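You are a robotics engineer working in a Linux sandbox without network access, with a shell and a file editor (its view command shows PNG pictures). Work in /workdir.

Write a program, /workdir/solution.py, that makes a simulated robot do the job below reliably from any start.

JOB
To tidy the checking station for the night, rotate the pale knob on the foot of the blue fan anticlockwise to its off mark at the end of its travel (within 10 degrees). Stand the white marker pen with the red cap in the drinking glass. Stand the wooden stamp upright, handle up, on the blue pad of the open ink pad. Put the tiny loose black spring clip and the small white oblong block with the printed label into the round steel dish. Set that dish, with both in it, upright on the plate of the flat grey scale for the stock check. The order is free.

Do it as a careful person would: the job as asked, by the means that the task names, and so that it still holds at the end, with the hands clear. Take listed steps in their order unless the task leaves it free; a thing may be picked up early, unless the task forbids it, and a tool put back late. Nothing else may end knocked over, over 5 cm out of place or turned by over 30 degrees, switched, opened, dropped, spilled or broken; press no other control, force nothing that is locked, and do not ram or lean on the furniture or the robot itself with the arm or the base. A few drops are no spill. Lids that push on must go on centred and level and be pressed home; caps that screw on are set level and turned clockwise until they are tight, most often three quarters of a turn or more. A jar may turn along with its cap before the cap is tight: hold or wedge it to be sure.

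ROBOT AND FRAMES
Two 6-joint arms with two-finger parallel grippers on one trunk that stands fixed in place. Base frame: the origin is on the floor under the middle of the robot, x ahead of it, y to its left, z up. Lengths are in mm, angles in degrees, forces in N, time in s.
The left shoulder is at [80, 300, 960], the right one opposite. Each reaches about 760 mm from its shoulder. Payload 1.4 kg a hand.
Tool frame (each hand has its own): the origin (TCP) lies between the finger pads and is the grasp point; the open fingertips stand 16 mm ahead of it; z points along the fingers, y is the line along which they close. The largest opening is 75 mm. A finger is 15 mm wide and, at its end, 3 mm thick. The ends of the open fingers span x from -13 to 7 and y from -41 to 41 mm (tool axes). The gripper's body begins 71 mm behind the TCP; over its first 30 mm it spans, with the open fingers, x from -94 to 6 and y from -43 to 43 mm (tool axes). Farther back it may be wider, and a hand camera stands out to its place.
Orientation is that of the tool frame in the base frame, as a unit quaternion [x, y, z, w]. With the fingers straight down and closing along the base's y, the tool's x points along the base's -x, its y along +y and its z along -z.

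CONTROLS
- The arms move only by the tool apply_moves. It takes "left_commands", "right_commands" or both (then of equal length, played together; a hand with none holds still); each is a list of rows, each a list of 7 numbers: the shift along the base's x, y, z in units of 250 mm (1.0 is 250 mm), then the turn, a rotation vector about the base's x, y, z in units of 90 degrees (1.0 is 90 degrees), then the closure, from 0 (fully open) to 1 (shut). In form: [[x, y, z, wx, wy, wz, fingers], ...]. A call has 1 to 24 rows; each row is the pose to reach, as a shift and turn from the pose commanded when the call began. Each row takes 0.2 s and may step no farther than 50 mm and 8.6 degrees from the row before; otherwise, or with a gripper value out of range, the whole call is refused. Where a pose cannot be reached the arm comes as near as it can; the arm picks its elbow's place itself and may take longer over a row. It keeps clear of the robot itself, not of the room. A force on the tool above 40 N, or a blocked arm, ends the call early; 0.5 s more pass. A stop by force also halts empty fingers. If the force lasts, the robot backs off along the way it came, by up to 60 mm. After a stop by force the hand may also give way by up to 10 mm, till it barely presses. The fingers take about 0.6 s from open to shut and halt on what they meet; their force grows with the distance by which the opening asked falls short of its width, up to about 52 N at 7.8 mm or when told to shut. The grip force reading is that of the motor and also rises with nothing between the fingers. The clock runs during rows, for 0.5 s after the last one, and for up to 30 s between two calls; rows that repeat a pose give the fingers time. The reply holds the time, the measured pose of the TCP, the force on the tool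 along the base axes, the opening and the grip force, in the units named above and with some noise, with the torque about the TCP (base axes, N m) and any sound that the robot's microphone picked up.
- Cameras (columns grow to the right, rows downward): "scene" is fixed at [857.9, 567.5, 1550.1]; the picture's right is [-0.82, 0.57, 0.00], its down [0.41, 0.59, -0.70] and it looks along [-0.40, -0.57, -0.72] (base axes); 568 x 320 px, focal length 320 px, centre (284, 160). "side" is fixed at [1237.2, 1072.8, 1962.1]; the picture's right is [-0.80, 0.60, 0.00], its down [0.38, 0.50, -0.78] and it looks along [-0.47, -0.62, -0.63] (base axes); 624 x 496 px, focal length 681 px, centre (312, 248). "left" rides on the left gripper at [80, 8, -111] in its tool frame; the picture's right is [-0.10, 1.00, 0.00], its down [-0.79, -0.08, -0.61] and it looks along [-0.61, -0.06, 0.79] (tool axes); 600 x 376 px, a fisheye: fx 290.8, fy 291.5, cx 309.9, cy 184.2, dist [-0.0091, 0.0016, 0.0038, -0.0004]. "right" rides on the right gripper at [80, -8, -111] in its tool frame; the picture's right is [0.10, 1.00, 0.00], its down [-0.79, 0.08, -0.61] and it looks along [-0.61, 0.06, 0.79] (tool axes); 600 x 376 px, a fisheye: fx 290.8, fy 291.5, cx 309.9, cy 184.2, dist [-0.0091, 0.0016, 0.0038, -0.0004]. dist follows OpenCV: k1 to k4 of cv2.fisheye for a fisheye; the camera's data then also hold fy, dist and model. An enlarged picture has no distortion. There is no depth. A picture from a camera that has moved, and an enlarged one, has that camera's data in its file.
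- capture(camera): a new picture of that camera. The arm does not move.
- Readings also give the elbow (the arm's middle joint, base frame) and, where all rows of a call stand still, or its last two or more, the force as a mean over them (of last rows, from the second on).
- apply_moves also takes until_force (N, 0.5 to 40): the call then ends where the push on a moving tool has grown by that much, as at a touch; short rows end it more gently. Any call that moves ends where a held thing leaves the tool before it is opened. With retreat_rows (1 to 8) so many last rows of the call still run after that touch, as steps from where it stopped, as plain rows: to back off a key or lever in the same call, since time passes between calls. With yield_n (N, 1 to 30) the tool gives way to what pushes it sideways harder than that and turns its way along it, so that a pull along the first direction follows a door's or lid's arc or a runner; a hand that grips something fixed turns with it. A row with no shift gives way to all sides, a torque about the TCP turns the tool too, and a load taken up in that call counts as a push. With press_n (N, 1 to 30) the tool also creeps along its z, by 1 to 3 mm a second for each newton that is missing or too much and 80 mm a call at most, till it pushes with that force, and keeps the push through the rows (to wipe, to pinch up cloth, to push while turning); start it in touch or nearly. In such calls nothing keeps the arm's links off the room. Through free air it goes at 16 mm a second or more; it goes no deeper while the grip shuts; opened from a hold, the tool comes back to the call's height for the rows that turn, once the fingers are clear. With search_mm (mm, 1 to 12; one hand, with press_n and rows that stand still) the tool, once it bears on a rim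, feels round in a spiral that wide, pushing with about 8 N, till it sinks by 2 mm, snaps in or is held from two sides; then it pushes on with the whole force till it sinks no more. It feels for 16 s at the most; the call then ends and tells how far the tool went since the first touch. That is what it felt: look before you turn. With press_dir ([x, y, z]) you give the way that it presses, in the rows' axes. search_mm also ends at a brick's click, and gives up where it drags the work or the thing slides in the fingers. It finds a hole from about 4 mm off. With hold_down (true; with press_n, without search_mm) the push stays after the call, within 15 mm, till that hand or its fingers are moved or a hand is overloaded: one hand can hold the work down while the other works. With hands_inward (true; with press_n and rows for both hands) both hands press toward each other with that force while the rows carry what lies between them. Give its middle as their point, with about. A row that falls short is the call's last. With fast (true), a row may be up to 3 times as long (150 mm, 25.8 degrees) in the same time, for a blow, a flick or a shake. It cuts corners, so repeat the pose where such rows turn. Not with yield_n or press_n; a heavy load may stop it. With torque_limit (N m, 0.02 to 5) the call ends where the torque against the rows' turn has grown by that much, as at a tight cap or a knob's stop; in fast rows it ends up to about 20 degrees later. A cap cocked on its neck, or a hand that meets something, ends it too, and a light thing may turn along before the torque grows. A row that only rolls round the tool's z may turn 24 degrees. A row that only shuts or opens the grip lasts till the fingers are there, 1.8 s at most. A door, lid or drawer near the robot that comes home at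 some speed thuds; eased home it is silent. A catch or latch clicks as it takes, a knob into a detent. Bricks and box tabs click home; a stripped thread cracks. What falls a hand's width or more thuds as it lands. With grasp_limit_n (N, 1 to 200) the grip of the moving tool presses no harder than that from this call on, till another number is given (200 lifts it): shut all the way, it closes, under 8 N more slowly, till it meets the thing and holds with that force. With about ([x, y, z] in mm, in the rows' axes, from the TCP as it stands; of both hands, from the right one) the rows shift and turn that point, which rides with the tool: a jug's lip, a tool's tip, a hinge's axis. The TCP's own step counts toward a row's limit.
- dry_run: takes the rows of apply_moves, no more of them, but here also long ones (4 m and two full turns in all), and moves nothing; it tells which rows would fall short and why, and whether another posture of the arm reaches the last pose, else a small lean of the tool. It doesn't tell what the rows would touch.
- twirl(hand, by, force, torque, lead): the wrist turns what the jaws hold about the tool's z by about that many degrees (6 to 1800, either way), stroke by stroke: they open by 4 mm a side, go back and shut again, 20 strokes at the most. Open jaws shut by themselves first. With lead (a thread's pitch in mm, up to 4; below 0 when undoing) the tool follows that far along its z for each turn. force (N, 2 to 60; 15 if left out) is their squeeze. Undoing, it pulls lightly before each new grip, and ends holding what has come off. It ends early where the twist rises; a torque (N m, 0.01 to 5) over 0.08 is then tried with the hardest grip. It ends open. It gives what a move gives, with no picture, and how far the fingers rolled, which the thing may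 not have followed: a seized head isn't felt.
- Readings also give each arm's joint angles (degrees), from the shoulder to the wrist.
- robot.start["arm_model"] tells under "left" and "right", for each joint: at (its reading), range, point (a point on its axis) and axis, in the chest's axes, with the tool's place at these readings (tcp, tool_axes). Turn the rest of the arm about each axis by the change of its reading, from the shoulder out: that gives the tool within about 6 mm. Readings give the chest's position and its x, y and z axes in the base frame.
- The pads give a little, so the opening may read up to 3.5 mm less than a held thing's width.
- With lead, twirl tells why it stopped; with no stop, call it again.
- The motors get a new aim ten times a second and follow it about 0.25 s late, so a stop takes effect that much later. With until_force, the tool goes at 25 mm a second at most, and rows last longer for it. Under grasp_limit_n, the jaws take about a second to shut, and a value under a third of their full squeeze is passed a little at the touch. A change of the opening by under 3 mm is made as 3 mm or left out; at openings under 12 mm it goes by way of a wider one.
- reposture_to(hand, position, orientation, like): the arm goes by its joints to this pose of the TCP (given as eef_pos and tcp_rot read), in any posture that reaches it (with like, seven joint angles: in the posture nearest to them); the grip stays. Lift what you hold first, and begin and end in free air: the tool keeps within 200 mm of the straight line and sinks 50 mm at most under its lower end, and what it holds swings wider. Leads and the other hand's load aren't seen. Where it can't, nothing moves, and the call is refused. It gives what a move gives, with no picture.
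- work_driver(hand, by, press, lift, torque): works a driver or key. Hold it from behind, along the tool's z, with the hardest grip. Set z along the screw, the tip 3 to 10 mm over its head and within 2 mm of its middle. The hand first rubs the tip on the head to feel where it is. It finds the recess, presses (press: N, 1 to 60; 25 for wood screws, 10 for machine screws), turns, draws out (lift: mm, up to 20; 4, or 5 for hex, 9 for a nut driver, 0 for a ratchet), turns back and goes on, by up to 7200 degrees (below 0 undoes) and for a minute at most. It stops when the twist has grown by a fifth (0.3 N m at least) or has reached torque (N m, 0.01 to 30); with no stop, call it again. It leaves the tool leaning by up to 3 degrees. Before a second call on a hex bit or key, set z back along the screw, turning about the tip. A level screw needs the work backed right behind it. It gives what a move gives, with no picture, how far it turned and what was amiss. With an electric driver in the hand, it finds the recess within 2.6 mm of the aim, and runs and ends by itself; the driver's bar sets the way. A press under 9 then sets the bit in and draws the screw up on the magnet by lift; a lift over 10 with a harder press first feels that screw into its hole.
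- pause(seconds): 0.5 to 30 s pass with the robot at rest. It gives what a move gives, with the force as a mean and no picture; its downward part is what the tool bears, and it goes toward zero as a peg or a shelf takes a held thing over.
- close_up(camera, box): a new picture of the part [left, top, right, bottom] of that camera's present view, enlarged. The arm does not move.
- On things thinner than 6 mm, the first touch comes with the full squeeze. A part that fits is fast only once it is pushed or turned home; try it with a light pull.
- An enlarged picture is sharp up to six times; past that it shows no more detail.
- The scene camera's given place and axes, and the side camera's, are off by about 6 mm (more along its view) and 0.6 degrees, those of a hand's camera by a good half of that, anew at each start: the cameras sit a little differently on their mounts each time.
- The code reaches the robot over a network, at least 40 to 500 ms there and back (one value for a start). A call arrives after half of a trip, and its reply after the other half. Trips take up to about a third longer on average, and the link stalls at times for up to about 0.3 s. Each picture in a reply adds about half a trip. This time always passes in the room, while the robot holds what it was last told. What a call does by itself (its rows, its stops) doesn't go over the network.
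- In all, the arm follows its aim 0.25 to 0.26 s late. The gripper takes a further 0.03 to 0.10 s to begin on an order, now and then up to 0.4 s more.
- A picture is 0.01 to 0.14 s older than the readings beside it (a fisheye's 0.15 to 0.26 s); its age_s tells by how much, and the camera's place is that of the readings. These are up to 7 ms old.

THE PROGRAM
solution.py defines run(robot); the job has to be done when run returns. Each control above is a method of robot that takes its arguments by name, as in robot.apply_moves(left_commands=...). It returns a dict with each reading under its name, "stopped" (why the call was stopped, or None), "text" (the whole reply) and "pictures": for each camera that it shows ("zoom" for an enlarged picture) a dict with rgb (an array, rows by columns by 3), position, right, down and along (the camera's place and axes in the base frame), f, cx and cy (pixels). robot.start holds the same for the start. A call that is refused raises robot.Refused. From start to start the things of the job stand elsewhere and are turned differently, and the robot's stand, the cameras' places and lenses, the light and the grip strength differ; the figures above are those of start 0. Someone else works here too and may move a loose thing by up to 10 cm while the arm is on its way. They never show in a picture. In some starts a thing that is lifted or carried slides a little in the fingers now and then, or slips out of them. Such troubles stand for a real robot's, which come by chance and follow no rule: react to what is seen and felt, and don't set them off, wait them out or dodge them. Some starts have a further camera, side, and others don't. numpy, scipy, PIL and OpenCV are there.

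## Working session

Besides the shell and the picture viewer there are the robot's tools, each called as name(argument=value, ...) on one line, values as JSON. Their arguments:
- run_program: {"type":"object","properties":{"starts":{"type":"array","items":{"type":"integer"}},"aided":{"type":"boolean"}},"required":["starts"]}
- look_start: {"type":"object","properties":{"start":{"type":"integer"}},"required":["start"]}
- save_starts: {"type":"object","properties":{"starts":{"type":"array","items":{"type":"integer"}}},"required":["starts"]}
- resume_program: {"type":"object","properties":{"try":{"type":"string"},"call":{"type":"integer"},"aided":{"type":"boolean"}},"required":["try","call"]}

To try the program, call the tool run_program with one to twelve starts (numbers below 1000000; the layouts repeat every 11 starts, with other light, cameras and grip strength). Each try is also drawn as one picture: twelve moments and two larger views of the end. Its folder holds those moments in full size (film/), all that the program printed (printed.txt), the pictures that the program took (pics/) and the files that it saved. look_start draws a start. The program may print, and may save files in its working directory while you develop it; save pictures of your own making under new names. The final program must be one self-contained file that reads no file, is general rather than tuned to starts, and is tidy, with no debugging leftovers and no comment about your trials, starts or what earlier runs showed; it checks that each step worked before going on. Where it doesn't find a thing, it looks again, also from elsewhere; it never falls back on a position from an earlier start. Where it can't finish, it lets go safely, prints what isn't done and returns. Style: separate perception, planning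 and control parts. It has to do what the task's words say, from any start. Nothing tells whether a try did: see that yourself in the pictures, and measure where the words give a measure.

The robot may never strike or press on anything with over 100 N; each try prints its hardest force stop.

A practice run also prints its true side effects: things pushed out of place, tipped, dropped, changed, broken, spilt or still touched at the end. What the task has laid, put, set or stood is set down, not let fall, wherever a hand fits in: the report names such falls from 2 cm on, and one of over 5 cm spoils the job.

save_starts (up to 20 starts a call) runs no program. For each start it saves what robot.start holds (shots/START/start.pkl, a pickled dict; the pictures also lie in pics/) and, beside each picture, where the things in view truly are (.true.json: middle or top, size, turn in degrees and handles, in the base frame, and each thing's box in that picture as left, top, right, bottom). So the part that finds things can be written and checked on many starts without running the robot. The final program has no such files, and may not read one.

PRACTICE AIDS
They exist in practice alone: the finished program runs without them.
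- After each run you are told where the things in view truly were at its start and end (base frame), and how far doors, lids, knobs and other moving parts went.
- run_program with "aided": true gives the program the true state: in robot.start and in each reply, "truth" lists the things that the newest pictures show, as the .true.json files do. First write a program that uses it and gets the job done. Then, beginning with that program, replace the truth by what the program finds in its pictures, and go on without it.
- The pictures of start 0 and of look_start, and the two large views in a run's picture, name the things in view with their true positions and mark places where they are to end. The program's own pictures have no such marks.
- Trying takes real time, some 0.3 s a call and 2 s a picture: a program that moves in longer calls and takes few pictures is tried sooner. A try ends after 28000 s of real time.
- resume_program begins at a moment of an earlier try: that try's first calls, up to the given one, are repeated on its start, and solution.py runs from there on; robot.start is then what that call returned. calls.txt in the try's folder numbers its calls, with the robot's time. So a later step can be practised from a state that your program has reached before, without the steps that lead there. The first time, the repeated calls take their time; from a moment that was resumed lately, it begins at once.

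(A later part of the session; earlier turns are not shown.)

run_program(starts=[149,154,155,159,160,164,165,169,170,174,175,179], aided=true)

```text
start 149: the program ran to its end; ended at 235 s after 113 calls; force stops 0; side effects: none; picture: runs/022_start149/film.png
truly, at the start (base frame, mm): desk fan speed dial middle [693.0, -277.0, 807.0], turned to 80.0 degrees (shut 0.0, open 120.0); marker pen middle [330.0, 20.0, 769.0], turned -90.0 degrees; tumbler middle [620.0, 123.0, 806.0], turned 99.0 degrees; rubber stamp middle [328.0, 184.0, 799.0], turned -111.0 degrees; ink pad top [431.0, 54.0, 774.0], turned -89.0 degrees; spare clip middle [602.0, -150.0, 767.0], turned -90.0 degrees; steel parts dish middle [376.0, -414.0, 781.0], turned -113.0 degrees; LED driver middle [527.0, -369.0, 771.0], turned -94.0 degrees; check scale pan top [453.0, -200.0, 778.0], turned -90.0 degrees; check scale tare button middle [349.0, -255.0, 779.0], slid to -0.0 (shut 0.0, open 2.0); check scale middle [435.0, -200.0, 769.0], turned -90.0 degrees; spring clip middle [633.0, 323.0, 783.0], turned to -0.0 degrees (shut 0.0, open 145.0); downlight housing middle [615.0, 400.0, 780.0], turned -77.0 degrees; housing's polybag middle [632.0, 388.0, 775.0]; ink pad middle [467.0, 55.0, 768.0], turned -89.0 degrees; clear key middle [676.0, -179.0, 818.0], slid to -0.0 (shut 0.0, open 7.0)
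truly, at the end (base frame, mm): desk fan speed dial middle [693.0, -277.0, 807.0], turned to 80.0 degrees (shut 0.0, open 120.0); marker pen middle [330.0, 20.0, 769.0], turned -90.0 degrees; tumbler middle [620.0, 123.0, 806.0], turned 99.0 degrees; rubber stamp middle [328.0, 184.0, 799.0], turned -111.0 degrees; ink pad top [431.0, 54.0, 774.0], turned -89.0 degrees; spare clip middle [415.0, -411.0, 781.0], turned -153.0 degrees; steel parts dish middle [376.0, -414.0, 781.0], turned -113.0 degrees; LED driver middle [527.0, -369.0, 771.0], turned -94.0 degrees; check scale pan top [453.0, -200.0, 778.0], turned -90.0 degrees; check scale tare button middle [349.0, -255.0, 779.0], slid to -0.0 (shut 0.0, open 2.0); check scale middle [435.0, -200.0, 769.0], turned -90.0 degrees; downlight housing middle [615.0, 400.0, 780.0], turned -77.0 degrees
truly, parts that move: desk fan speed dial turns from 0 (shut) to 120 (open) degrees: 80 at the start, 80 to 80 on the way, 80 at the end; check scale tare button slides from 0 (shut) to 2 (open) mm: -0 at the start, -0 to -0 on the way, -0 at the end; spring clip turns from 0 (shut) to 145 (open) degrees: -0 at the start, -0 to -0 on the way, -0 at the end; clear key slides from 0 (shut) to 7 (open) mm: -0 at the start, -0 to -0 on the way, -0 at the end; count key slides from 0 (shut) to 7 (open) mm: -0 at the start, -0 to -0 on the way, -0 at the end; desk fan vanes turns from 0 (shut) to 180 (open) degrees: 25585 at the start, 25585 to 602684 on the way, 602684 at the end; spring clip turns from 0 (shut) to 145 (open) degrees: -0 at the start, -0 to -0 on the way, -0 at the end; spring clip turns from 0 (shut) to 145 (open) degrees: -0 at the start, -0 to -0 on the way, -0 at the end
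132s clip: test slip

start 154: the program ran to its end; ended at 280 s after 119 calls; force stops 0; side effects: none; picture: runs/022_start154/film.png
truly, at the start (base frame, mm): desk fan speed dial middle [743.0, -77.0, 807.0], turned to 80.0 degrees (shut 0.0, open 120.0); marker pen middle [411.0, 337.0, 769.0], turned -64.0 degrees; tumbler middle [580.0, 290.0, 806.0], turned -95.0 degrees; rubber stamp middle [568.0, 406.0, 799.0], turned -4.0 degrees; ink pad top [464.0, 180.0, 774.0], turned -90.0 degrees; spare clip middle [652.0, 50.0, 767.0], turned -90.0 degrees; steel parts dish middle [439.0, -225.0, 781.0], turned -134.0 degrees; LED driver middle [600.0, -180.0, 771.0], turned -90.0 degrees; check scale pan top [503.0, 0.0, 778.0], turned -90.0 degrees; ink pad middle [500.0, 180.0, 768.0], turned -90.0 degrees; check scale tare button middle [399.0, -55.0, 779.0], slid to -0.0 (shut 0.0, open 2.0); check scale middle [485.0, 0.0, 769.0], turned -90.0 degrees; spring clip middle [683.0, 523.0, 783.0], turned to -0.0 degrees (shut 0.0, open 145.0); count key middle [726.0, 55.0, 818.0], slid to -0.0 (shut 0.0, open 7.0); desk fan middle [783.0, -134.0, 959.0], turned -145.0 degrees; downlight housing middle [665.0, 600.0, 780.0], turned -77.0 degrees
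truly, at the end (base frame, mm): desk fan speed dial middle [743.0, -77.0, 807.0], turned to 80.0 degrees (shut 0.0, open 120.0); marker pen middle [411.0, 337.0, 769.0], turned -64.0 degrees; tumbler middle [580.0, 290.0, 806.0], turned -95.0 degrees; rubber stamp middle [568.0, 406.0, 799.0], turned -4.0 degrees; ink pad top [464.0, 180.0, 774.0], turned -90.0 degrees; spare clip middle [410.0, -257.0, 781.0], turned 126.0 degrees; steel parts dish middle [439.0, -225.0, 781.0], turned -134.0 degrees; LED driver middle [600.0, -180.0, 771.0], turned -90.0 degrees; check scale pan top [503.0, 0.0, 778.0], turned -90.0 degrees; ink pad middle [500.0, 180.0, 768.0], turned -90.0 degrees
truly, parts that move: desk fan speed dial turns from 0 (shut) to 120 (open) degrees: 80 at the start, 80 to 80 on the way, 80 at the end; check scale tare button slides from 0 (shut) to 2 (open) mm: -0 at the start, -0 to -0 on the way, -0 at the end; spring clip turns from 0 (shut) to 145 (open) degrees: -0 at the start, -0 to -0 on the way, -0 at the end; count key slides from 0 (shut) to 7 (open) mm: -0 at the start, -0 to -0 on the way, -0 at the end; desk fan vanes turns from 0 (shut) to 180 (open) degrees: 25686.1 at the start, 25686.1 to 712027 on the way, 712027 at the end; spring clip turns from 0 (shut) to 145 (open) degrees: -0 at the start, -0 to -0 on the way, -0 at the end; spring clip turns from 0 (shut) to 145 (open) degrees: -0 at the start, -0 to -0 on the way, -0 at the end; clear key slides from 0 (shut) to 7 (open) mm: -0 at the start, -0 to -0 on the way, -0 at the end
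148s clip: test slip
178s clip: there is no way to bring the clip to the dish

start 155: the program ran to its end; ended at 381 s after 182 calls; force stops 0; side effects: none; picture: runs/022_start155/film.png
truly, at the start (base frame, mm): desk fan speed dial middle [743.0, -127.0, 807.0], turned to 80.0 degrees (shut 0.0, open 120.0); marker pen middle [410.0, 225.0, 769.0], turned -171.0 degrees; tumbler middle [702.0, 205.0, 806.0], turned -127.0 degrees; rubber stamp middle [528.0, 242.0, 799.0], turned -83.0 degrees; ink pad top [481.0, 113.0, 774.0], turned -88.0 degrees; spare clip middle [652.0, 0.0, 767.0], turned -90.0 degrees; steel parts dish middle [428.0, -282.0, 781.0], turned 170.0 degrees; LED driver middle [572.0, -198.0, 771.0], turned 103.0 degrees; check scale pan top [503.0, -50.0, 778.0], turned -90.0 degrees; check scale tare button middle [399.0, -105.0, 779.0], slid to -0.0 (shut 0.0, open 2.0); ink pad middle [517.0, 114.0, 768.0], turned -88.0 degrees; check scale middle [485.0, -50.0, 769.0], turned -90.0 degrees; spring clip middle [683.0, 473.0, 783.0], turned to -0.0 degrees (shut 0.0, open 145.0); downlight housing middle [665.0, 550.0, 780.0], turned -77.0 degrees; housing's polybag middle [682.0, 538.0, 775.0]; desk fan middle [783.0, -184.0, 959.0], turned -145.0 degrees
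truly, at the end (base frame, mm): desk fan speed dial middle [743.0, -127.0, 807.0], turned to 80.0 degrees (shut 0.0, open 120.0); marker pen middle [410.0, 225.0, 769.0], turned -171.0 degrees; tumbler middle [702.0, 205.0, 806.0], turned -127.0 degrees; rubber stamp middle [481.0, 124.0, 813.0], turned -76.0 degrees; ink pad top [481.0, 112.0, 774.0], turned -88.0 degrees; spare clip middle [652.0, 0.0, 767.0], turned -90.0 degrees; steel parts dish middle [428.0, -282.0, 781.0], turned 170.0 degrees; LED driver middle [572.0, -198.0, 771.0], turned 103.0 degrees; check scale pan top [503.0, -50.0, 778.0], turned -90.0 degrees; check scale tare button middle [399.0, -105.0, 779.0], slid to -0.0 (shut 0.0, open 2.0)
truly, parts that move: desk fan speed dial turns from 0 (shut) to 120 (open) degrees: 80 at the start, 80 to 80 on the way, 80 at the end; check scale tare button slides from 0 (shut) to 2 (open) mm: -0 at the start, -0 to -0 on the way, -0 at the end; spring clip turns from 0 (shut) to 145 (open) degrees: -0 at the start, -0 to -0 on the way, -0 at the end; desk fan vanes turns from 0 (shut) to 180 (open) degrees: 25711.4 at the start, 25711.4 to 964027 on the way, 964027 at the end; clear key slides from 0 (shut) to 7 (open) mm: -0 at the start, -0 to -0 on the way, -0 at the end; spring clip turns from 0 (shut) to 145 (open) degrees: -0 at the start, -0 to -0 on the way, -0 at the end; spring clip turns from 0 (shut) to 145 (open) degrees: -0 at the start, -0 to -0 on the way, -0 at the end; count key slides from 0 (shut) to 7 (open) mm: -0 at the start, -0 to -0 on the way, -0 at the end
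126s stamp: test slip
148s stamp: the stamp is not where it was
190s stamp: the stamp is nowhere to be seen
256s stamp: the stamp is nowhere to be seen
312s stamp: the stamp is nowhere to be seen
379s stamp: the stamp is nowhere to be seen
379s stamp: the stamp is nowhere to be seen
379s stamp: the stamp is nowhere to be seen
Not done: stand the stamp on the ink pad (the stamp is nowhere to be seen).

start 159: the program ran to its end; ended at 240 s after 106 calls; force stops 0; side effects: none; picture: runs/022_start159/film.png
truly, at the start (base frame, mm): desk fan speed dial middle [743.0, -127.0, 807.0], turned to 80.0 degrees (shut 0.0, open 120.0); marker pen middle [426.0, 263.0, 769.0], turned -143.0 degrees; tumbler middle [672.0, 127.0, 806.0], turned 114.0 degrees; rubber stamp middle [439.0, 363.0, 799.0], turned -65.0 degrees; ink pad top [443.0, 116.0, 774.0], turned -76.0 degrees; spare clip middle [652.0, 0.0, 767.0], turned -90.0 degrees; steel parts dish middle [470.0, -282.0, 781.0], turned 75.0 degrees; LED driver middle [600.0, -230.0, 771.0], turned -90.0 degrees; check scale pan top [503.0, -50.0, 778.0], turned -90.0 degrees; ink pad middle [478.0, 125.0, 768.0], turned -76.0 degrees; check scale tare button middle [399.0, -105.0, 779.0], slid to -0.0 (shut 0.0, open 2.0); check scale middle [485.0, -50.0, 769.0], turned -90.0 degrees; spring clip middle [683.0, 473.0, 783.0], turned to -0.0 degrees (shut 0.0, open 145.0); downlight housing middle [665.0, 550.0, 780.0], turned -77.0 degrees; housing's polybag middle [682.0, 538.0, 775.0]; desk fan middle [783.0, -184.0, 959.0], turned -145.0 degrees
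truly, at the end (base frame, mm): desk fan speed dial middle [743.0, -127.0, 807.0], turned to 80.0 degrees (shut 0.0, open 120.0); marker pen middle [426.0, 263.0, 769.0], turned -143.0 degrees; tumbler middle [672.0, 127.0, 806.0], turned 114.0 degrees; rubber stamp middle [439.0, 363.0, 799.0], turned -65.0 degrees; ink pad top [443.0, 116.0, 774.0], turned -76.0 degrees; spare clip middle [457.0, -270.0, 781.0], turned -95.0 degrees; steel parts dish middle [470.0, -282.0, 781.0], turned 75.0 degrees; LED driver middle [600.0, -230.0, 771.0], turned -90.0 degrees; check scale pan top [503.0, -50.0, 778.0], turned -90.0 degrees; ink pad middle [478.0, 125.0, 768.0], turned -76.0 degrees; check scale tare button middle [399.0, -105.0, 779.0], slid to -0.0 (shut 0.0, open 2.0)
truly, parts that move: desk fan speed dial turns from 0 (shut) to 120 (open) degrees: 80 at the start, 80 to 80 on the way, 80 at the end; check scale tare button slides from 0 (shut) to 2 (open) mm: -0 at the start, -0 to -0 on the way, -0 at the end; spring clip turns from 0 (shut) to 145 (open) degrees: -0 at the start, -0 to -0 on the way, -0 at the end; desk fan vanes turns from 0 (shut) to 180 (open) degrees: 26065.3 at the start, 26065.3 to 612008 on the way, 612008 at the end; clear key slides from 0 (shut) to 7 (open) mm: -0 at the start, -0 to -0 on the way, -0 at the end; spring clip turns from 0 (shut) to 145 (open) degrees: -0 at the start, -0 to -0 on the way, -0 at the end; spring clip turns from 0 (shut) to 145 (open) degrees: -0 at the start, -0 to -0 on the way, -0 at the end; count key slides from 0 (shut) to 7 (open) mm: -0 at the start, -0 to -0 on the way, -0 at the end
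145s clip: test slip

start 160: the program ran to its end; ended at 268 s after 122 calls; force stops 0; side effects: none; picture: runs/022_start160/film.png
truly, at the start (base frame, mm): desk fan speed dial middle [693.0, -277.0, 807.0], turned to 80.0 degrees (shut 0.0, open 120.0); marker pen middle [330.0, 20.0, 769.0], turned -90.0 degrees; tumbler middle [620.0, 123.0, 806.0], turned 99.0 degrees; crate stand middle [102.0, 1765.0, 305.0], turned -90.0 degrees; rubber stamp middle [328.0, 184.0, 799.0], turned -111.0 degrees; ink pad top [431.0, 54.0, 774.0], turned -89.0 degrees; spare clip middle [602.0, -150.0, 767.0], turned -90.0 degrees; steel parts dish middle [376.0, -414.0, 781.0], turned -113.0 degrees; LED driver middle [527.0, -369.0, 771.0], turned -94.0 degrees; check scale pan top [453.0, -200.0, 778.0], turned -90.0 degrees; check scale tare button middle [349.0, -255.0, 779.0], slid to -0.0 (shut 0.0, open 2.0); check scale middle [435.0, -200.0, 769.0], turned -90.0 degrees; spring clip middle [633.0, 323.0, 783.0], turned to -0.0 degrees (shut 0.0, open 145.0); downlight housing middle [615.0, 400.0, 780.0], turned -77.0 degrees; housing's polybag middle [632.0, 388.0, 775.0]; ink pad middle [467.0, 55.0, 768.0], turned -89.0 degrees
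truly, at the end (base frame, mm): desk fan speed dial middle [693.0, -277.0, 807.0], turned to 80.0 degrees (shut 0.0, open 120.0); marker pen middle [330.0, 20.0, 769.0], turned -90.0 degrees; tumbler middle [620.0, 123.0, 806.0], turned 99.0 degrees; crate stand middle [102.0, 1765.0, 305.0], turned -90.0 degrees; rubber stamp middle [429.0, 58.0, 813.0], turned -119.0 degrees; ink pad top [431.0, 54.0, 774.0], turned -89.0 degrees; spare clip middle [602.0, -150.0, 767.0], turned -90.0 degrees; steel parts dish middle [376.0, -414.0, 781.0], turned -113.0 degrees; LED driver middle [527.0, -369.0, 771.0], turned -94.0 degrees; check scale pan top [453.0, -200.0, 778.0], turned -90.0 degrees; check scale tare button middle [349.0, -255.0, 779.0], slid to -0.0 (shut 0.0, open 2.0); check scale middle [435.0, -200.0, 769.0], turned -90.0 degrees; spring clip middle [597.0, 477.0, 783.0], turned to -0.0 degrees (shut 0.0, open 145.0); downlight housing middle [615.0, 400.0, 780.0], turned -77.0 degrees
truly, parts that move: desk fan speed dial turns from 0 (shut) to 120 (open) degrees: 80 at the start, 80 to 80 on the way, 80 at the end; check scale tare button slides from 0 (shut) to 2 (open) mm: -0 at the start, -0 to -0 on the way, -0 at the end; spring clip turns from 0 (shut) to 145 (open) degrees: -0 at the start, -0 to -0 on the way, -0 at the end; clear key slides from 0 (shut) to 7 (open) mm: -0 at the start, -0 to -0 on the way, -0 at the end; count key slides from 0 (shut) to 7 (open) mm: -0 at the start, -0 to -0 on the way, -0 at the end; desk fan vanes turns from 0 (shut) to 180 (open) degrees: 26040 at the start, 26040 to 143686 on the way, 143686 at the end; spring clip turns from 0 (shut) to 145 (open) degrees: -0 at the start, -0 to -0 on the way, -0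 at the end; spring clip turns from 0 (shut) to 145 (open) degrees: -0 at the start, -0 to -0 on the way, -0 at the end
147s stamp: test slip
242s stamp: the left arm cannot reach that far

start 164: the program ran to its end; ended at 259 s after 131 calls; force stops 0; side effects: none; picture: runs/022_start164/film.png
truly, at the start (base frame, mm): desk fan speed dial middle [693.0, -77.0, 807.0], turned to 80.0 degrees (shut 0.0, open 120.0); marker pen middle [329.0, 178.0, 769.0], turned -106.0 degrees; tumbler middle [647.0, 281.0, 806.0], turned 79.0 degrees; rubber stamp middle [553.0, 313.0, 799.0], turned -29.0 degrees; ink pad top [493.0, 160.0, 774.0], turned 82.0 degrees; spare clip middle [602.0, 50.0, 767.0], turned -90.0 degrees; steel parts dish middle [381.0, -210.0, 781.0], turned 50.0 degrees; LED driver middle [550.0, -180.0, 771.0], turned -90.0 degrees; check scale pan top [453.0, 0.0, 778.0], turned -90.0 degrees; ink pad middle [457.0, 165.0, 768.0], turned 82.0 degrees; check scale tare button middle [349.0, -55.0, 779.0], slid to -0.0 (shut 0.0, open 2.0); check scale middle [435.0, 0.0, 769.0], turned -90.0 degrees; spring clip middle [633.0, 523.0, 783.0], turned to -0.0 degrees (shut 0.0, open 145.0); desk fan middle [733.0, -134.0, 959.0], turned -145.0 degrees; count key middle [676.0, 55.0, 818.0], slid to -0.0 (shut 0.0, open 7.0); downlight housing middle [615.0, 600.0, 780.0], turned -77.0 degrees
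truly, at the end (base frame, mm): desk fan speed dial middle [693.0, -77.0, 807.0], turned to 80.0 degrees (shut 0.0, open 120.0); marker pen middle [329.0, 178.0, 769.0], turned -106.0 degrees; tumbler middle [647.0, 281.0, 806.0], turned 79.0 degrees; rubber stamp middle [553.0, 313.0, 799.0], turned -29.0 degrees; ink pad top [493.0, 160.0, 774.0], turned 82.0 degrees; spare clip middle [421.0, -214.0, 781.0], turned -94.0 degrees; steel parts dish middle [381.0, -210.0, 781.0], turned 50.0 degrees; LED driver middle [550.0, -180.0, 771.0], turned -90.0 degrees; check scale pan top [453.0, 0.0, 778.0], turned -90.0 degrees; ink pad middle [457.0, 165.0, 768.0], turned 82.0 degrees; check scale tare button middle [349.0, -55.0, 779.0], slid to -0.0 (shut 0.0, open 2.0)
truly, parts that move: desk fan speed dial turns from 0 (shut) to 120 (open) degrees: 80 at the start, 80 to 80 on the way, 80 at the end; check scale tare button slides from 0 (shut) to 2 (open) mm: -0 at the start, -0 to -0 on the way, -0 at the end; spring clip turns from 0 (shut) to 145 (open) degrees: -0 at the start, -0 to -0 on the way, -0 at the end; count key slides from 0 (shut) to 7 (open) mm: -0 at the start, -0 to -0 on the way, -0 at the end; desk fan vanes turns from 0 (shut) to 180 (open) degrees: 26924.7 at the start, 26924.7 to 663088 on the way, 663088 at the end; clear key slides from 0 (shut) to 7 (open) mm: -0 at the start, -0 to -0 on the way, -0 at the end; spring clip turns from 0 (shut) to 145 (open) degrees: -0 at the start, -0 to -0 on the way, -0 at the end; spring clip turns from 0 (shut) to 145 (open) degrees: -0 at the start, -0 to -0 on the way, -0 at the end
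132s clip: test slip
157s clip: the clip is no longer where it was

start 165: the program ran to its end; ended at 200 s after 113 calls; force stops 0; side effects: none; picture: runs/022_start165/film.png
truly, at the start (base frame, mm): desk fan speed dial middle [743.0, -77.0, 807.0], turned to 80.0 degrees (shut 0.0, open 120.0); marker pen middle [411.0, 337.0, 769.0], turned -64.0 degrees; tumbler middle [580.0, 290.0, 806.0], turned -95.0 degrees; rubber stamp middle [568.0, 406.0, 799.0], turned -4.0 degrees; ink pad top [464.0, 180.0, 774.0], turned -90.0 degrees; spare clip middle [652.0, 50.0, 767.0], turned -90.0 degrees; steel parts dish middle [439.0, -225.0, 781.0], turned -134.0 degrees; LED driver middle [600.0, -180.0, 771.0], turned -90.0 degrees; check scale pan top [503.0, 0.0, 778.0], turned -90.0 degrees; ink pad middle [500.0, 180.0, 768.0], turned -90.0 degrees; check scale tare button middle [399.0, -55.0, 779.0], slid to -0.0 (shut 0.0, open 2.0); check scale middle [485.0, 0.0, 769.0], turned -90.0 degrees; spring clip middle [683.0, 523.0, 783.0], turned to -0.0 degrees (shut 0.0, open 145.0); count key middle [726.0, 55.0, 818.0], slid to -0.0 (shut 0.0, open 7.0); desk fan middle [783.0, -134.0, 959.0], turned -145.0 degrees; downlight housing middle [665.0, 600.0, 780.0], turned -77.0 degrees
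truly, at the end (base frame, mm): desk fan speed dial middle [743.0, -77.0, 807.0], turned to 80.0 degrees (shut 0.0, open 120.0); marker pen middle [411.0, 337.0, 769.0], turned -64.0 degrees; tumbler middle [580.0, 290.0, 806.0], turned -95.0 degrees; rubber stamp middle [462.0, 183.0, 813.0], turned -91.0 degrees; ink pad top [464.0, 180.0, 774.0], turned -90.0 degrees; spare clip middle [652.0, 50.0, 767.0], turned -90.0 degrees; steel parts dish middle [439.0, -225.0, 781.0], turned -134.0 degrees; LED driver middle [600.0, -180.0, 771.0], turned -90.0 degrees; check scale pan top [503.0, 0.0, 778.0], turned -90.0 degrees; ink pad middle [500.0, 180.0, 768.0], turned -90.0 degrees
truly, parts that move: desk fan speed dial turns from 0 (shut) to 120 (open) degrees: 80 at the start, 80 to 80 on the way, 80 at the end; check scale tare button slides from 0 (shut) to 2 (open) mm: -0 at the start, -0 to -0 on the way, -0 at the end; spring clip turns from 0 (shut) to 145 (open) degrees: -0 at the start, -0 to -0 on the way, -0 at the end; count key slides from 0 (shut) to 7 (open) mm: -0 at the start, -0 to -0 on the way, -0 at the end; desk fan vanes turns from 0 (shut) to 180 (open) degrees: 26090.6 at the start, 26090.6 to 131026 on the way, 131026 at the end; spring clip turns from 0 (shut) to 145 (open) degrees: -0 at the start, -0 to -0 on the way, -0 at the end; spring clip turns from 0 (shut) to 145 (open) degrees: -0 at the start, -0 to -0 on the way, -0 at the end; clear key slides from 0 (shut) to 7 (open) mm: -0 at the start, -0 to -0 on the way, -0 at the end
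116s stamp: test slip

start 169: the program ran to its end; ended at 203 s after 101 calls; force stops 0; side effects: none; picture: runs/022_start169/film.png
truly, at the start (base frame, mm): desk fan speed dial middle [743.0, -127.0, 807.0], turned to 80.0 degrees (shut 0.0, open 120.0); marker pen middle [380.0, 170.0, 769.0], turned -90.0 degrees; tumbler middle [690.0, 154.0, 806.0], turned -74.0 degrees; rubber stamp middle [622.0, 328.0, 799.0], turned -152.0 degrees; ink pad top [521.0, 163.0, 774.0], turned -20.0 degrees; spare clip middle [652.0, 0.0, 767.0], turned -90.0 degrees; steel parts dish middle [475.0, -278.0, 781.0], turned -99.0 degrees; LED driver middle [600.0, -230.0, 771.0], turned -90.0 degrees; check scale pan top [503.0, -50.0, 778.0], turned -90.0 degrees; ink pad middle [533.0, 197.0, 768.0], turned -20.0 degrees; check scale tare button middle [399.0, -105.0, 779.0], slid to -0.0 (shut 0.0, open 2.0); check scale middle [485.0, -50.0, 769.0], turned -90.0 degrees; spring clip middle [683.0, 473.0, 783.0], turned to -0.0 degrees (shut 0.0, open 145.0); downlight housing middle [665.0, 550.0, 780.0], turned -77.0 degrees; housing's polybag middle [682.0, 538.0, 775.0]; desk fan middle [783.0, -184.0, 959.0], turned -145.0 degrees
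truly, at the end (base frame, mm): desk fan speed dial middle [743.0, -127.0, 807.0], turned to 80.0 degrees (shut 0.0, open 120.0); marker pen middle [380.0, 170.0, 769.0], turned -90.0 degrees; tumbler middle [690.0, 154.0, 806.0], turned -74.0 degrees; rubber stamp middle [622.0, 328.0, 799.0], turned -152.0 degrees; ink pad top [521.0, 163.0, 774.0], turned -20.0 degrees; spare clip middle [462.0, -267.0, 781.0], turned -92.0 degrees; steel parts dish middle [475.0, -278.0, 781.0], turned -99.0 degrees; LED driver middle [600.0, -230.0, 771.0], turned -90.0 degrees; check scale pan top [503.0, -50.0, 778.0], turned -90.0 degrees; check scale tare button middle [399.0, -105.0, 779.0], slid to -0.0 (shut 0.0, open 2.0)
truly, parts that move: desk fan speed dial turns from 0 (shut) to 120 (open) degrees: 80 at the start, 80 to 80 on the way, 80 at the end; check scale tare button slides from 0 (shut) to 2 (open) mm: -0 at the start, -0 to -0 on the way, -0 at the end; spring clip turns from 0 (shut) to 145 (open) degrees: -0 at the start, -0 to -0 on the way, -0 at the end; desk fan vanes turns from 0 (shut) to 180 (open) degrees: 26065.3 at the start, 26065.3 to 520053 on the way, 520053 at the end; clear key slides from 0 (shut) to 7 (open) mm: -0 at the start, -0 to -0 on the way, -0 at the end; spring clip turns from 0 (shut) to 145 (open) degrees: -0 at the start, -0 to -0 on the way, -0 at the end; spring clip turns from 0 (shut) to 145 (open) degrees: -0 at the start, -0 to -0 on the way, -0 at the end; count key slides from 0 (shut) to 7 (open) mm: -0 at the start, -0 to -0 on the way, -0 at the end
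120s clip: test slip

start 170: the program ran to its end; ended at 263 s after 113 calls; force stops 0; side effects: none; picture: runs/022_start170/film.png
truly, at the start (base frame, mm): desk fan speed dial middle [743.0, -127.0, 807.0], turned to 80.0 degrees (shut 0.0, open 120.0); marker pen middle [426.0, 263.0, 769.0], turned -143.0 degrees; tumbler middle [672.0, 127.0, 806.0], turned 114.0 degrees; rubber stamp middle [439.0, 363.0, 799.0], turned -65.0 degrees; ink pad top [443.0, 116.0, 774.0], turned -76.0 degrees; spare clip middle [652.0, 0.0, 767.0], turned -90.0 degrees; steel parts dish middle [470.0, -282.0, 781.0], turned 75.0 degrees; LED driver middle [600.0, -230.0, 771.0], turned -90.0 degrees; check scale pan top [503.0, -50.0, 778.0], turned -90.0 degrees; check scale tare button middle [399.0, -105.0, 779.0], slid to -0.0 (shut 0.0, open 2.0); ink pad middle [478.0, 125.0, 768.0], turned -76.0 degrees; check scale middle [485.0, -50.0, 769.0], turned -90.0 degrees; spring clip middle [683.0, 473.0, 783.0], turned to -0.0 degrees (shut 0.0, open 145.0); downlight housing middle [665.0, 550.0, 780.0], turned -77.0 degrees; housing's polybag middle [682.0, 538.0, 775.0]; desk fan middle [783.0, -184.0, 959.0], turned -145.0 degrees
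truly, at the end (base frame, mm): desk fan speed dial middle [743.0, -127.0, 807.0], turned to 80.0 degrees (shut 0.0, open 120.0); marker pen middle [426.0, 263.0, 769.0], turned -143.0 degrees; tumbler middle [672.0, 127.0, 806.0], turned 114.0 degrees; rubber stamp middle [438.0, 117.0, 813.0], turned -76.0 degrees; ink pad top [443.0, 116.0, 774.0], turned -76.0 degrees; spare clip middle [652.0, 0.0, 767.0], turned -90.0 degrees; steel parts dish middle [470.0, -282.0, 781.0], turned 75.0 degrees; LED driver middle [600.0, -230.0, 771.0], turned -90.0 degrees; check scale pan top [503.0, -50.0, 778.0], turned -90.0 degrees; check scale tare button middle [399.0, -105.0, 779.0], slid to -0.0 (shut 0.0, open 2.0); ink pad middle [478.0, 125.0, 768.0], turned -76.0 degrees
truly, parts that move: desk fan speed dial turns from 0 (shut) to 120 (open) degrees: 80 at the start, 80 to 80 on the way, 80 at the end; check scale tare button slides from 0 (shut) to 2 (open) mm: -0 at the start, -0 to -0 on the way, -0 at the end; spring clip turns from 0 (shut) to 145 (open) degrees: -0 at the start, -0 to -0 on the way, -0 at the end; desk fan vanes turns from 0 (shut) to 180 (open) degrees: 26469.7 at the start, 26469.7 to 654949 on the way, 654949 at the end; clear key slides from 0 (shut) to 7 (open) mm: -0 at the start, -0 to -0 on the way, -0 at the end; spring clip turns from 0 (shut) to 145 (open) degrees: -0 at the start, -0 to -0 on the way, -0 at the end; spring clip turns from 0 (shut) to 145 (open) degrees: -0 at the start, -0 to -0 on the way, -0 at the end; count key slides from 0 (shut) to 7 (open) mm: -0 at the start, -0 to -0 on the way, -0 at the end
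140s stamp: test slip

start 174: the program ran to its end; ended at 259 s after 128 calls; force stops 0; side effects: none; picture: runs/022_start174/film.png
truly, at the start (base frame, mm): desk fan speed dial middle [743.0, -127.0, 807.0], turned to 80.0 degrees (shut 0.0, open 120.0); marker pen middle [403.0, 222.0, 769.0], turned 176.0 degrees; tumbler middle [706.0, 227.0, 806.0], turned -94.0 degrees; rubber stamp middle [528.0, 265.0, 799.0], turned 54.0 degrees; ink pad top [464.0, 130.0, 774.0], turned -90.0 degrees; spare clip middle [652.0, 0.0, 767.0], turned -90.0 degrees; steel parts dish middle [463.0, -280.0, 781.0], turned -74.0 degrees; LED driver middle [600.0, -230.0, 771.0], turned -90.0 degrees; check scale pan top [503.0, -50.0, 778.0], turned -90.0 degrees; check scale tare button middle [399.0, -105.0, 779.0], slid to -0.0 (shut 0.0, open 2.0); ink pad middle [500.0, 130.0, 768.0], turned -90.0 degrees; check scale middle [485.0, -50.0, 769.0], turned -90.0 degrees; spring clip middle [683.0, 473.0, 783.0], turned to -0.0 degrees (shut 0.0, open 145.0); downlight housing middle [665.0, 550.0, 780.0], turned -77.0 degrees; housing's polybag middle [682.0, 538.0, 775.0]; desk fan middle [783.0, -184.0, 959.0], turned -145.0 degrees
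truly, at the end (base frame, mm): desk fan speed dial middle [743.0, -127.0, 807.0], turned to 80.0 degrees (shut 0.0, open 120.0); marker pen middle [403.0, 222.0, 769.0], turned 176.0 degrees; tumbler middle [706.0, 227.0, 806.0], turned -94.0 degrees; rubber stamp middle [528.0, 265.0, 799.0], turned 54.0 degrees; ink pad top [464.0, 130.0, 774.0], turned -90.0 degrees; spare clip middle [448.0, -284.0, 777.0], turned -42.0 degrees; steel parts dish middle [463.0, -280.0, 781.0], turned -73.0 degrees; LED driver middle [600.0, -230.0, 771.0], turned -90.0 degrees; check scale pan top [503.0, -50.0, 778.0], turned -90.0 degrees; check scale tare button middle [399.0, -105.0, 779.0], slid to -0.0 (shut 0.0, open 2.0); ink pad middle [500.0, 130.0, 768.0], turned -90.0 degrees
truly, parts that move: desk fan speed dial turns from 0 (shut) to 120 (open) degrees: 80 at the start, 80 to 80 on the way, 80 at the end; check scale tare button slides from 0 (shut) to 2 (open) mm: -0 at the start, -0 to -0 on the way, -0 at the end; spring clip turns from 0 (shut) to 145 (open) degrees: -0 at the start, -0 to -0 on the way, -0 at the end; desk fan vanes turns from 0 (shut) to 180 (open) degrees: 26950 at the start, 26950 to 661123 on the way, 661123 at the end; clear key slides from 0 (shut) to 7 (open) mm: -0 at the start, -0 to -0 on the way, -0 at the end; spring clip turns from 0 (shut) to 145 (open) degrees: -0 at the start, -0 to -0 on the way, -0 at the end; spring clip turns from 0 (shut) to 145 (open) degrees: -0 at the start, -0 to -0 on the way, -0 at the end; count key slides from 0 (shut) to 7 (open) mm: -0 at the start, -0 to -0 on the way, -0 at the end
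130s clip: test slip

start 175: the program ran to its end; ended at 488 s after 198 calls; force stops 0; side effects: none; picture: runs/022_start175/film.png
truly, at the start (base frame, mm): desk fan speed dial middle [693.0, -77.0, 807.0], turned to 80.0 degrees (shut 0.0, open 120.0); marker pen middle [329.0, 178.0, 769.0], turned -106.0 degrees; tumbler middle [647.0, 281.0, 806.0], turned 79.0 degrees; rubber stamp middle [553.0, 313.0, 799.0], turned -29.0 degrees; ink pad top [493.0, 160.0, 774.0], turned 82.0 degrees; spare clip middle [602.0, 50.0, 767.0], turned -90.0 degrees; steel parts dish middle [381.0, -210.0, 781.0], turned 50.0 degrees; LED driver middle [550.0, -180.0, 771.0], turned -90.0 degrees; check scale pan top [453.0, 0.0, 778.0], turned -90.0 degrees; ink pad middle [457.0, 165.0, 768.0], turned 82.0 degrees; check scale tare button middle [349.0, -55.0, 779.0], slid to -0.0 (shut 0.0, open 2.0); check scale middle [435.0, 0.0, 769.0], turned -90.0 degrees; spring clip middle [633.0, 523.0, 783.0], turned to -0.0 degrees (shut 0.0, open 145.0); desk fan middle [733.0, -134.0, 959.0], turned -145.0 degrees; count key middle [676.0, 55.0, 818.0], slid to -0.0 (shut 0.0, open 7.0); downlight housing middle [615.0, 600.0, 780.0], turned -77.0 degrees
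truly, at the end (base frame, mm): desk fan speed dial middle [693.0, -77.0, 807.0], turned to 80.0 degrees (shut 0.0, open 120.0); marker pen middle [329.0, 178.0, 769.0], turned -106.0 degrees; tumbler middle [647.0, 281.0, 806.0], turned 79.0 degrees; rubber stamp middle [518.0, 240.0, 806.0], turned -79.0 degrees; ink pad top [490.0, 153.0, 774.0], turned 80.0 degrees; spare clip middle [602.0, 50.0, 767.0], turned -90.0 degrees; steel parts dish middle [381.0, -210.0, 781.0], turned 50.0 degrees; LED driver middle [550.0, -180.0, 771.0], turned -90.0 degrees; check scale pan top [453.0, 0.0, 778.0], turned -90.0 degrees; ink pad middle [454.0, 159.0, 768.0], turned 80.0 degrees; check scale tare button middle [349.0, -55.0, 779.0], slid to -0.0 (shut 0.0, open 2.0)
truly, parts that move: desk fan speed dial turns from 0 (shut) to 120 (open) degrees: 80 at the start, 80 to 80 on the way, 80 at the end; check scale tare button slides from 0 (shut) to 2 (open) mm: -0 at the start, -0 to -0 on the way, -0 at the end; spring clip turns from 0 (shut) to 145 (open) degrees: -0 at the start, -0 to -0 on the way, -0 at the end; count key slides from 0 (shut) to 7 (open) mm: -0 at the start, -0 to -0 on the way, -0 at the end; desk fan vanes turns from 0 (shut) to 180 (open) degrees: 26671.9 at the start, 26671.9 to 1.22815e+06 on the way, 1.22815e+06 at the end; clear key slides from 0 (shut) to 7 (open) mm: -0 at the start, -0 to -0 on the way, -0 at the end; spring clip turns from 0 (shut) to 145 (open) degrees: -0 at the start, -0 to -0 on the way, -0 at the end; spring clip turns from 0 (shut) to 145 (open) degrees: -0 at the start, -0 to -0 on the way, -0 at the end
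138s stamp: test slip
202s stamp: the stamp is not where it was
258s stamp: the stamp is nowhere to be seen
335s stamp: the stamp is nowhere to be seen
404s stamp: the stamp is nowhere to be seen
484s stamp: the stamp is nowhere to be seen
484s stamp: the stamp is nowhere to be seen
484s stamp: the stamp is nowhere to be seen
Not done: stand the stamp on the ink pad (the stamp is nowhere to be seen).

start 179: the program ran to its end; ended at 226 s after 124 calls; force stops 0; side effects: none; picture: runs/022_start179/film.png
truly, at the start (base frame, mm): desk fan speed dial middle [693.0, -127.0, 807.0], turned to 80.0 degrees (shut 0.0, open 120.0); marker pen middle [326.0, 126.0, 769.0], turned -87.0 degrees; tumbler middle [596.0, 286.0, 806.0], turned -65.0 degrees; rubber stamp middle [473.0, 303.0, 799.0], turned -21.0 degrees; ink pad top [424.0, 136.0, 774.0], turned -72.0 degrees; spare clip middle [602.0, 0.0, 767.0], turned -90.0 degrees; steel parts dish middle [423.0, -282.0, 781.0], turned -89.0 degrees; LED driver middle [550.0, -230.0, 771.0], turned -90.0 degrees; check scale pan top [453.0, -50.0, 778.0], turned -90.0 degrees; ink pad middle [459.0, 147.0, 768.0], turned -72.0 degrees; check scale tare button middle [349.0, -105.0, 779.0], slid to -0.0 (shut 0.0, open 2.0); check scale middle [435.0, -50.0, 769.0], turned -90.0 degrees; spring clip middle [633.0, 473.0, 783.0], turned to -0.0 degrees (shut 0.0, open 145.0); downlight housing middle [615.0, 550.0, 780.0], turned -77.0 degrees; housing's polybag middle [632.0, 538.0, 775.0]; desk fan middle [733.0, -184.0, 959.0], turned -145.0 degrees
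truly, at the end (base frame, mm): desk fan speed dial middle [693.0, -127.0, 807.0], turned to 80.0 degrees (shut 0.0, open 120.0); marker pen middle [326.0, 126.0, 769.0], turned -87.0 degrees; tumbler middle [596.0, 286.0, 806.0], turned -65.0 degrees; rubber stamp middle [473.0, 303.0, 799.0], turned -21.0 degrees; ink pad top [424.0, 136.0, 774.0], turned -72.0 degrees; spare clip middle [402.0, -288.0, 781.0], turned -99.0 degrees; steel parts dish middle [423.0, -282.0, 781.0], turned -89.0 degrees; LED driver middle [550.0, -230.0, 771.0], turned -90.0 degrees; check scale pan top [453.0, -50.0, 778.0], turned -90.0 degrees; check scale tare button middle [349.0, -105.0, 779.0], slid to -0.0 (shut 0.0, open 2.0); ink pad middle [459.0, 147.0, 768.0], turned -72.0 degrees
truly, parts that move: desk fan speed dial turns from 0 (shut) to 120 (open) degrees: 80 at the start, 80 to 80 on the way, 80 at the end; check scale tare button slides from 0 (shut) to 2 (open) mm: -0 at the start, -0 to -0 on the way, -0 at the end; spring clip turns from 0 (shut) to 145 (open) degrees: -0 at the start, -0 to -0 on the way, -0 at the end; desk fan vanes turns from 0 (shut) to 180 (open) degrees: 26444.5 at the start, 26444.5 to 575040 on the way, 575040 at the end; clear key slides from 0 (shut) to 7 (open) mm: -0 at the start, -0 to -0 on the way, -0 at the end; count key slides from 0 (shut) to 7 (open) mm: -0 at the start, -0 to -0 on the way, -0 at the end; spring clip turns from 0 (shut) to 145 (open) degrees: -0 at the start, -0 to -0 on the way, -0 at the end; spring clip turns from 0 (shut) to 145 (open) degrees: -0 at the start, -0 to -0 on the way, -0 at the end
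120s clip: test slip
```

```bash
cd /workdir; export OMP_NUM_THREADS=1; for s in 155 175 160; do echo == $s; grep -v calib runs/022_start$s/log.txt | grep -v plan_route | cut -c1-190 | awk '/SLIP/{f=1} f' | head -42; done; ls runs/022_start155/*.jpg runs/022_start175/*.jpg | grep -v match_ink | cut -d/ -f2,3 | tr '\n' ' '
```

```text
== 155
[54 122s] SLIP at [487.3 139.4 797.6]
[55 123s] fingers asked 45 got 45.2 force 0.1 
[57 126s] fingers asked 0 got 0.0 force 39.9 
[57 126s]   TROUBLE in deliver test slip
[57 126s] attempt ==== stamp False cpu 21.0
[59 129s]   REPLY reposture_to None []
[59 129s] plan_transfer stamp 0.0 of 0.0 l [485. 135. 825.] p0 j5 -0 j6 58 r19 cpu 6.3
[59 129s] plan_transfer stamp 0.1 of 0.1 r [483. 134. 823.] p35 j5 2 j6 4 r12 
[62 140s] match ink pad [508.8 108.6 767. ] yaw 2 tilt 0 q0.80 e0.7 v1 moved [ 0.  -0.9  0. ] 0.0d true [481. 112. 774.] 
[65 143s] match stamp [490.3 132.4 801.5] yaw 68 tilt 0 q0.10 e0.7 v1 moved [ 3.5 -4.5 -0. ] 23.6d true [481. 124. 813.] 
[68 148s] match stamp [491.8 132.9 801.5] yaw 64 tilt 0 q0.08 e1.6 v2 moved [ 5. -4.  0.] 27.7d true [481. 124. 813.] 
[69 148s] search_near False stamp [486.8 136.9 801.5] yaw 92 tilt 0 q1.00 e0.0 v0 true [481. 124. 813.] cpu 3.4
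[69 148s]   TROUBLE in locate the stamp is not where it was
[69 148s] attempt ==== stamp False cpu 14.8
[96 190s] survey fan [ 766. -189.] 0.78; scale [473. -55.] 0.88; dish [ 410. -287.] 0.78; ink pad [471. 108.] 0.80; counter [712. -17.] 0.73; glass [694. 197.] 0.48; block [ 558. -204.] 0.91
[96 190s]   TROUBLE in bring_home the stamp is nowhere to be seen
[96 190s] attempt ==== stamp False cpu 19.8
[126 256s] survey fan [ 766. -189.] 0.78; scale [473. -55.] 0.88; dish [ 410. -287.] 0.78; ink pad [471. 108.] 0.80; counter [712. -17.] 0.73; glass [694. 197.] 0.48; block [ 558. -204.] 0.9
[126 256s]   TROUBLE in bring_home the stamp is nowhere to be seen
[126 256s] attempt ==== stamp False cpu 22.4
[152 312s] survey fan [ 766. -189.] 0.78; scale [473. -55.] 0.88; dish [ 410. -287.] 0.78; ink pad [471. 108.] 0.80; counter [712. -17.] 0.73; glass [694. 197.] 0.48; block [ 558. -204.] 0.9
[152 312s]   TROUBLE in bring_home the stamp is nowhere to be seen
[152 312s] attempt ==== stamp False cpu 21.7
[182 379s] survey fan [ 766. -189.] 0.78; scale [473. -55.] 0.88; dish [ 410. -287.] 0.78; ink pad [471. 108.] 0.80; counter [712. -17.] 0.73; glass [694. 197.] 0.48; block [ 558. -204.] 0.9
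[182 379s]   TROUBLE in bring_home the stamp is nowhere to be seen
[182 379s] attempt ==== stamp False cpu 23.9
[182 379s]   TROUBLE in bring_home the stamp is nowhere to be seen
[182 379s] attempt ==== stamp False 
[182 379s]   TROUBLE in bring_home the stamp is nowhere to be seen
[182 379s] attempt ==== stamp False 
[182 379s] end ['stamp']
== 175
[53 132s] SLIP at [526.7 230.9 791.4]
[54 134s] fingers asked 45 got 45.5 force 0.1 
[56 138s] fingers asked 0 got 0.0 force 26.0 
[56 138s]   TROUBLE in deliver test slip
[56 138s] attempt ==== stamp False cpu 18.5
[58 141s]   REPLY reposture_to None []
[58 141s] plan_transfer stamp 0.0 of 0.2 l [524. 230. 825.] p5 j5 4 j6 50 r17 cpu 7.3
[58 141s] plan_transfer stamp 1.4 of 2.1 r [523. 229. 820.] p60 j5 -6 j6 -3 r10 
[62 153s] match ink pad [448.4 155.4 767. ] yaw 169 tilt 0 q0.83 e0.7 v1 moved [-0.8 -5.2  0. ] 2.3d true [490. 153. 774.] 
[65 157s] match stamp [528.  235.1 801.5] yaw 170 tilt 0 q0.33 e1.1 v1 moved [1.9 2.5 0. ] 15.4d true [518. 240. 806.] 
[68 163s] match stamp [531.6 234.  801.5] yaw 171 tilt 0 q0.27 e2.1 v2 moved [5.4 1.4 0. ] 17.2d true [518. 240. 806.] 
[69 163s] search_near True stamp [518.4 240.5 801.5] yaw 105 tilt 0 q0.51 e2.1 v3 true [518. 240. 806.] cpu 7.1
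[72 176s] match stamp [519.1 243.6 801.5] yaw 108 tilt 0 q0.50 e1.1 v1 moved [0.7 3.1 0. ] 2.6d true [518. 240. 806.] 
[75 182s] match stamp [517.2 239.4 801.5] yaw 103 tilt 0 q0.46 e2.1 v2 moved [-1.2 -1.1  0. ] 2.5d true [518. 240. 806.] 
[76 182s] search_near True stamp [516.8 241.  801.5] yaw 102 tilt 0 q0.51 e4.2 v5 true [518. 240. 806.] cpu 10.2
[79 196s] match stamp [517.3 238.9 801.5] yaw 103 tilt 0 q0.54 e1.0 v1 moved [ 0.5 -2.1 -0. ] 0.7d true [518. 240. 806.] 
[82 202s] match stamp [517.2 239.3 801.5] yaw 104 tilt 0 q0.45 e2.1 v2 moved [ 0.4 -1.7  0. ] 1.4d true [518. 240. 806.] 
[83 202s] search_near False stamp [526.1 232.6 801.5] yaw 154 tilt 0 q1.00 e0.0 v0 true [518. 240. 806.] cpu 10.4
[83 202s]   TROUBLE in locate the stamp is not where it was
[83 202s] attempt ==== stamp False cpu 42.9
[111 258s] survey fan [ 719. -139.] 0.80; scale [428.  -4.] 0.90; dish [ 369. -212.] 0.83; ink pad [486. 148.] 0.83; counter [665.  33.] 0.71; glass [645. 273.] 0.62; block [ 538. -186.] 0.9
[111 258s]   TROUBLE in bring_home the stamp is nowhere to be seen
[111 258s] attempt ==== stamp False cpu 23.0
[141 335s] survey fan [ 719. -139.] 0.80; scale [428.  -4.] 0.90; dish [ 369. -212.] 0.83; ink pad [486. 148.] 0.83; counter [665.  33.] 0.71; glass [645. 273.] 0.62; block [ 538. -186.] 0.9
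[141 335s]   TROUBLE in bring_home the stamp is nowhere to be seen
[141 335s] attempt ==== stamp False cpu 26.4
[168 404s] survey fan [ 719. -139.] 0.80; scale [428.  -4.] 0.90; dish [ 369. -212.] 0.83; ink pad [486. 148.] 0.83; counter [665.  33.] 0.71; glass [645. 273.] 0.62; block [ 538. -186.] 0.9
[168 404s]   TROUBLE in bring_home the stamp is nowhere to be seen
[168 404s] attempt ==== stamp False cpu 25.0
[198 484s] survey fan [ 719. -139.] 0.80; scale [428.  -4.] 0.90; dish [ 369. -212.] 0.83; ink pad [486. 148.] 0.83; counter [665.  33.] 0.71; glass [645. 273.] 0.62; block [ 538. -186.] 0.9
[198 484s]   TROUBLE in bring_home the stamp is nowhere to be seen
[198 484s] attempt ==== stamp False cpu 21.5
[198 484s]   TROUBLE in bring_home the stamp is nowhere to be seen
[198 484s] attempt ==== stamp False 
[198 484s]   TROUBLE in bring_home the stamp is nowhere to be seen
[198 484s] attempt ==== stamp False 
[198 484s] end ['stamp']
== 160
[58 142s] SLIP at [377.1 120.9 793.4]
[59 143s] fingers asked 45 got 45.4 force 0.0 
[61 147s] fingers asked 0 got 0.0 force 24.6 
[61 147s]   TROUBLE in deliver test slip
[61 147s] attempt ==== stamp False cpu 29.6
[63 149s]   REPLY reposture_to None []
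[63 149s] plan_transfer stamp 0.0 of 0.0 l [377. 123. 825.] p0 j5 -0 j6 -38 r35 cpu 7.8
[63 149s] plan_transfer stamp 0.0 of 0.1 r [375. 117. 824.] p20 j5 4 j6 14 r17 cpu 4.2
[67 165s] match ink pad [463.7  45.8 767. ] yaw -1 tilt 0 q0.87 e0.8 v1 moved [ 1.  -0.2  0. ] 0.8d true [431.  54. 774.] 
[70 169s] match stamp [374.  133.2 801.5] yaw 65 tilt 0 q0.26 e1.1 v1 moved [-3.8 13.4 -0. ] 3.8d true [366. 146. 799.] 
[73 176s] match stamp [374.9 117.2 801.5] yaw 96 tilt 0 q0.13 e2.2 v2 moved [-3.  -2.6  0. ] 27.2d true [366. 146. 799.] 
[74 176s] search_near True stamp [363.3 139.1 801.5] yaw 64 tilt 0 q0.85 e2.7 v3 true [366. 146. 799.] 
[77 180s] match stamp [363.8 138.9 801.5] yaw 64 tilt 0 q0.86 e1.0 v1 moved [ 0.5 -0.2 -0. ] 0.4d true [366. 146. 799.] 
[77 180s] plan_transfer stamp 0.0 of 0.0 l [363. 142. 825.] p0 j5 -1 j6 -43 r39 cpu 7.9
[77 180s] plan_transfer stamp 0.0 of 0.1 r [361. 136. 824.] p20 j5 3 j6 12 r15 cpu 3.4
[80 197s] aim stamp [363.3 138.5 801.5] yaw 67 tilt 0 q0.86 e1.1 v1 moved [-0.4 -0.4 -0. ] 3.4d true [366. 146. 799.]
[81 202s] line [362.4 141.4 849. ] miss [-1.9  0.3 -1.4] 
[84 205s] settle [ 0.5 -0.  -0.3] 
[86 205s] aim stamp [363.  138.8 801.5] yaw 68 tilt 0 q0.83 e1.1 v1 moved [-0.3  0.3  0. ] 1.0d true [366. 146. 799.]
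[87 210s] line [362.1 141.7 825. ] miss [-0.4  0.3  0.2] 
[87 210s] settle [-0.4  0.3  0.2] 
[88 211s] fingers asked 0 got 30.0 force 33.7 
[89 214s] line [362.1 141.7 855. ] miss [ 0.4  0.3 -0.5] 
[89 214s] settle [ 0.4  0.3 -0.5] 
[92 214s] fit_load stamp [363.8 137.5 830.4] yaw 68 tilt 5 q0.75 e0.0 v2 moved [ 1.2 -1.9  0.4] 5.1d true [367. 144. 830.] in tool [-2.2  0.6 -0.4] [-1.4 -4.9  0.1] 
[92 214s] choose_release 1.8 l [424.  49. 839.] p5 j5 0 j6 -23 r8 
[96 220s] fit_load stamp [425.6  46.6 840.1] yaw 80 tilt 3 q0.78 e0.0 v2 moved [-0.  -0.5  0.4] 2.6d true [431.  55. 839.] in tool [-0.4 -0.3 -0.4] [ 0.5 -2.4 -1. ] 
[99 220s] match ink pad [463.2  45.5 767. ] yaw -0 tilt 0 q0.86 e1.0 v2 moved [-0.4 -0.2  0. ] 0.6d true [431.  54. 774.] 
[99 220s] choose_release 3.8 l [424.  49. 839.] p7 j5 3 j6 -37 r7 
[100 228s] line [424.4  48.5 863.9] miss [-1.1  0.9 -0.5] 
[100 228s] settle [-1.1  0.9 -0.5] 
[101 230s] line [424.4  48.5 846.9] miss [ 0.1 -0.6  3. ] 
[102 231s] settle [-0.3 -0.4 -0.5] 
[103 233s] line [424.4  48.5 840.9] miss [-0.5 -0.3  0.6] 
[104 235s] line [424.4  48.5 834.9] miss [ 0.9 -1.   5.3] 
[105 237s] line [424.4  48.5 828.9] miss [0.6 1.7 9.7] 
[106 239s] line [424.4  48.5 822.9] miss [ 0.1  2.7 14.8] 
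[106 239s] lower rests at -1.2 off [ 0.1  2.7 -1.2] 
[108 242s] fingers asked 47 got 47.0 force 0.0 
[108 242s]   TROUBLE in line the left arm cannot reach that far
[108 242s] attempt ==== stamp False cpu 36.0
[109 244s] line [424.4  48.5 863.9] miss [ 0.5  0.3 -2.3] 
022_start155/fit_038_match_stamp_0.jpg 022_start155/fit_041_match_stamp_0.jpg 022_start155/fit_041_match_stamp_1.jpg 022_start155/fit_044_aim_stamp_0.jpg 022_start155/fit_047_aim_stamp_0.jpg 022_start155/fit_053_load_stamp_0.jpg 022_start155/fit_053_load_stamp_1.jpg 022_start155/fit_065_match_stamp_0.jpg 022_start155/fit_068_match_stamp_0.jpg 022_start155/fit_068_match_stamp_1.jpg 022_start175/fit_038_match_stamp_0.jpg 022_start175/fit_041_aim_stamp_0.jpg 022_start175/fit_046_aim_stamp_0.jpg 022_start175/fit_052_load_stamp_0.jpg 022_start175/fit_065_match_stamp_0.jpg 022_start175/fit_068_match_stamp_0.jpg 022_start175/fit_068_match_stamp_1.jpg 022_start175/fit_069_search_stamp_0.jpg 022_start175/fit_069_search_stamp_1.jpg 022_start175/fit_069_search_stamp_2.jpg 022_start175/fit_072_match_stamp_0.jpg 022_start175/fit_075_match_stamp_0.jpg 022_start175/fit_075_match_stamp_1.jpg 022_start175/fit_076_search_stamp_0.jpg 022_start175/fit_076_search_stamp_1.jpg 022_start175/fit_076_search_stamp_2.jpg 022_start175/fit_079_match_stamp_0.jpg 022_start175/fit_082_match_stamp_0.jpg 022_start175/fit_082_match_stamp_1.jpg 
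```

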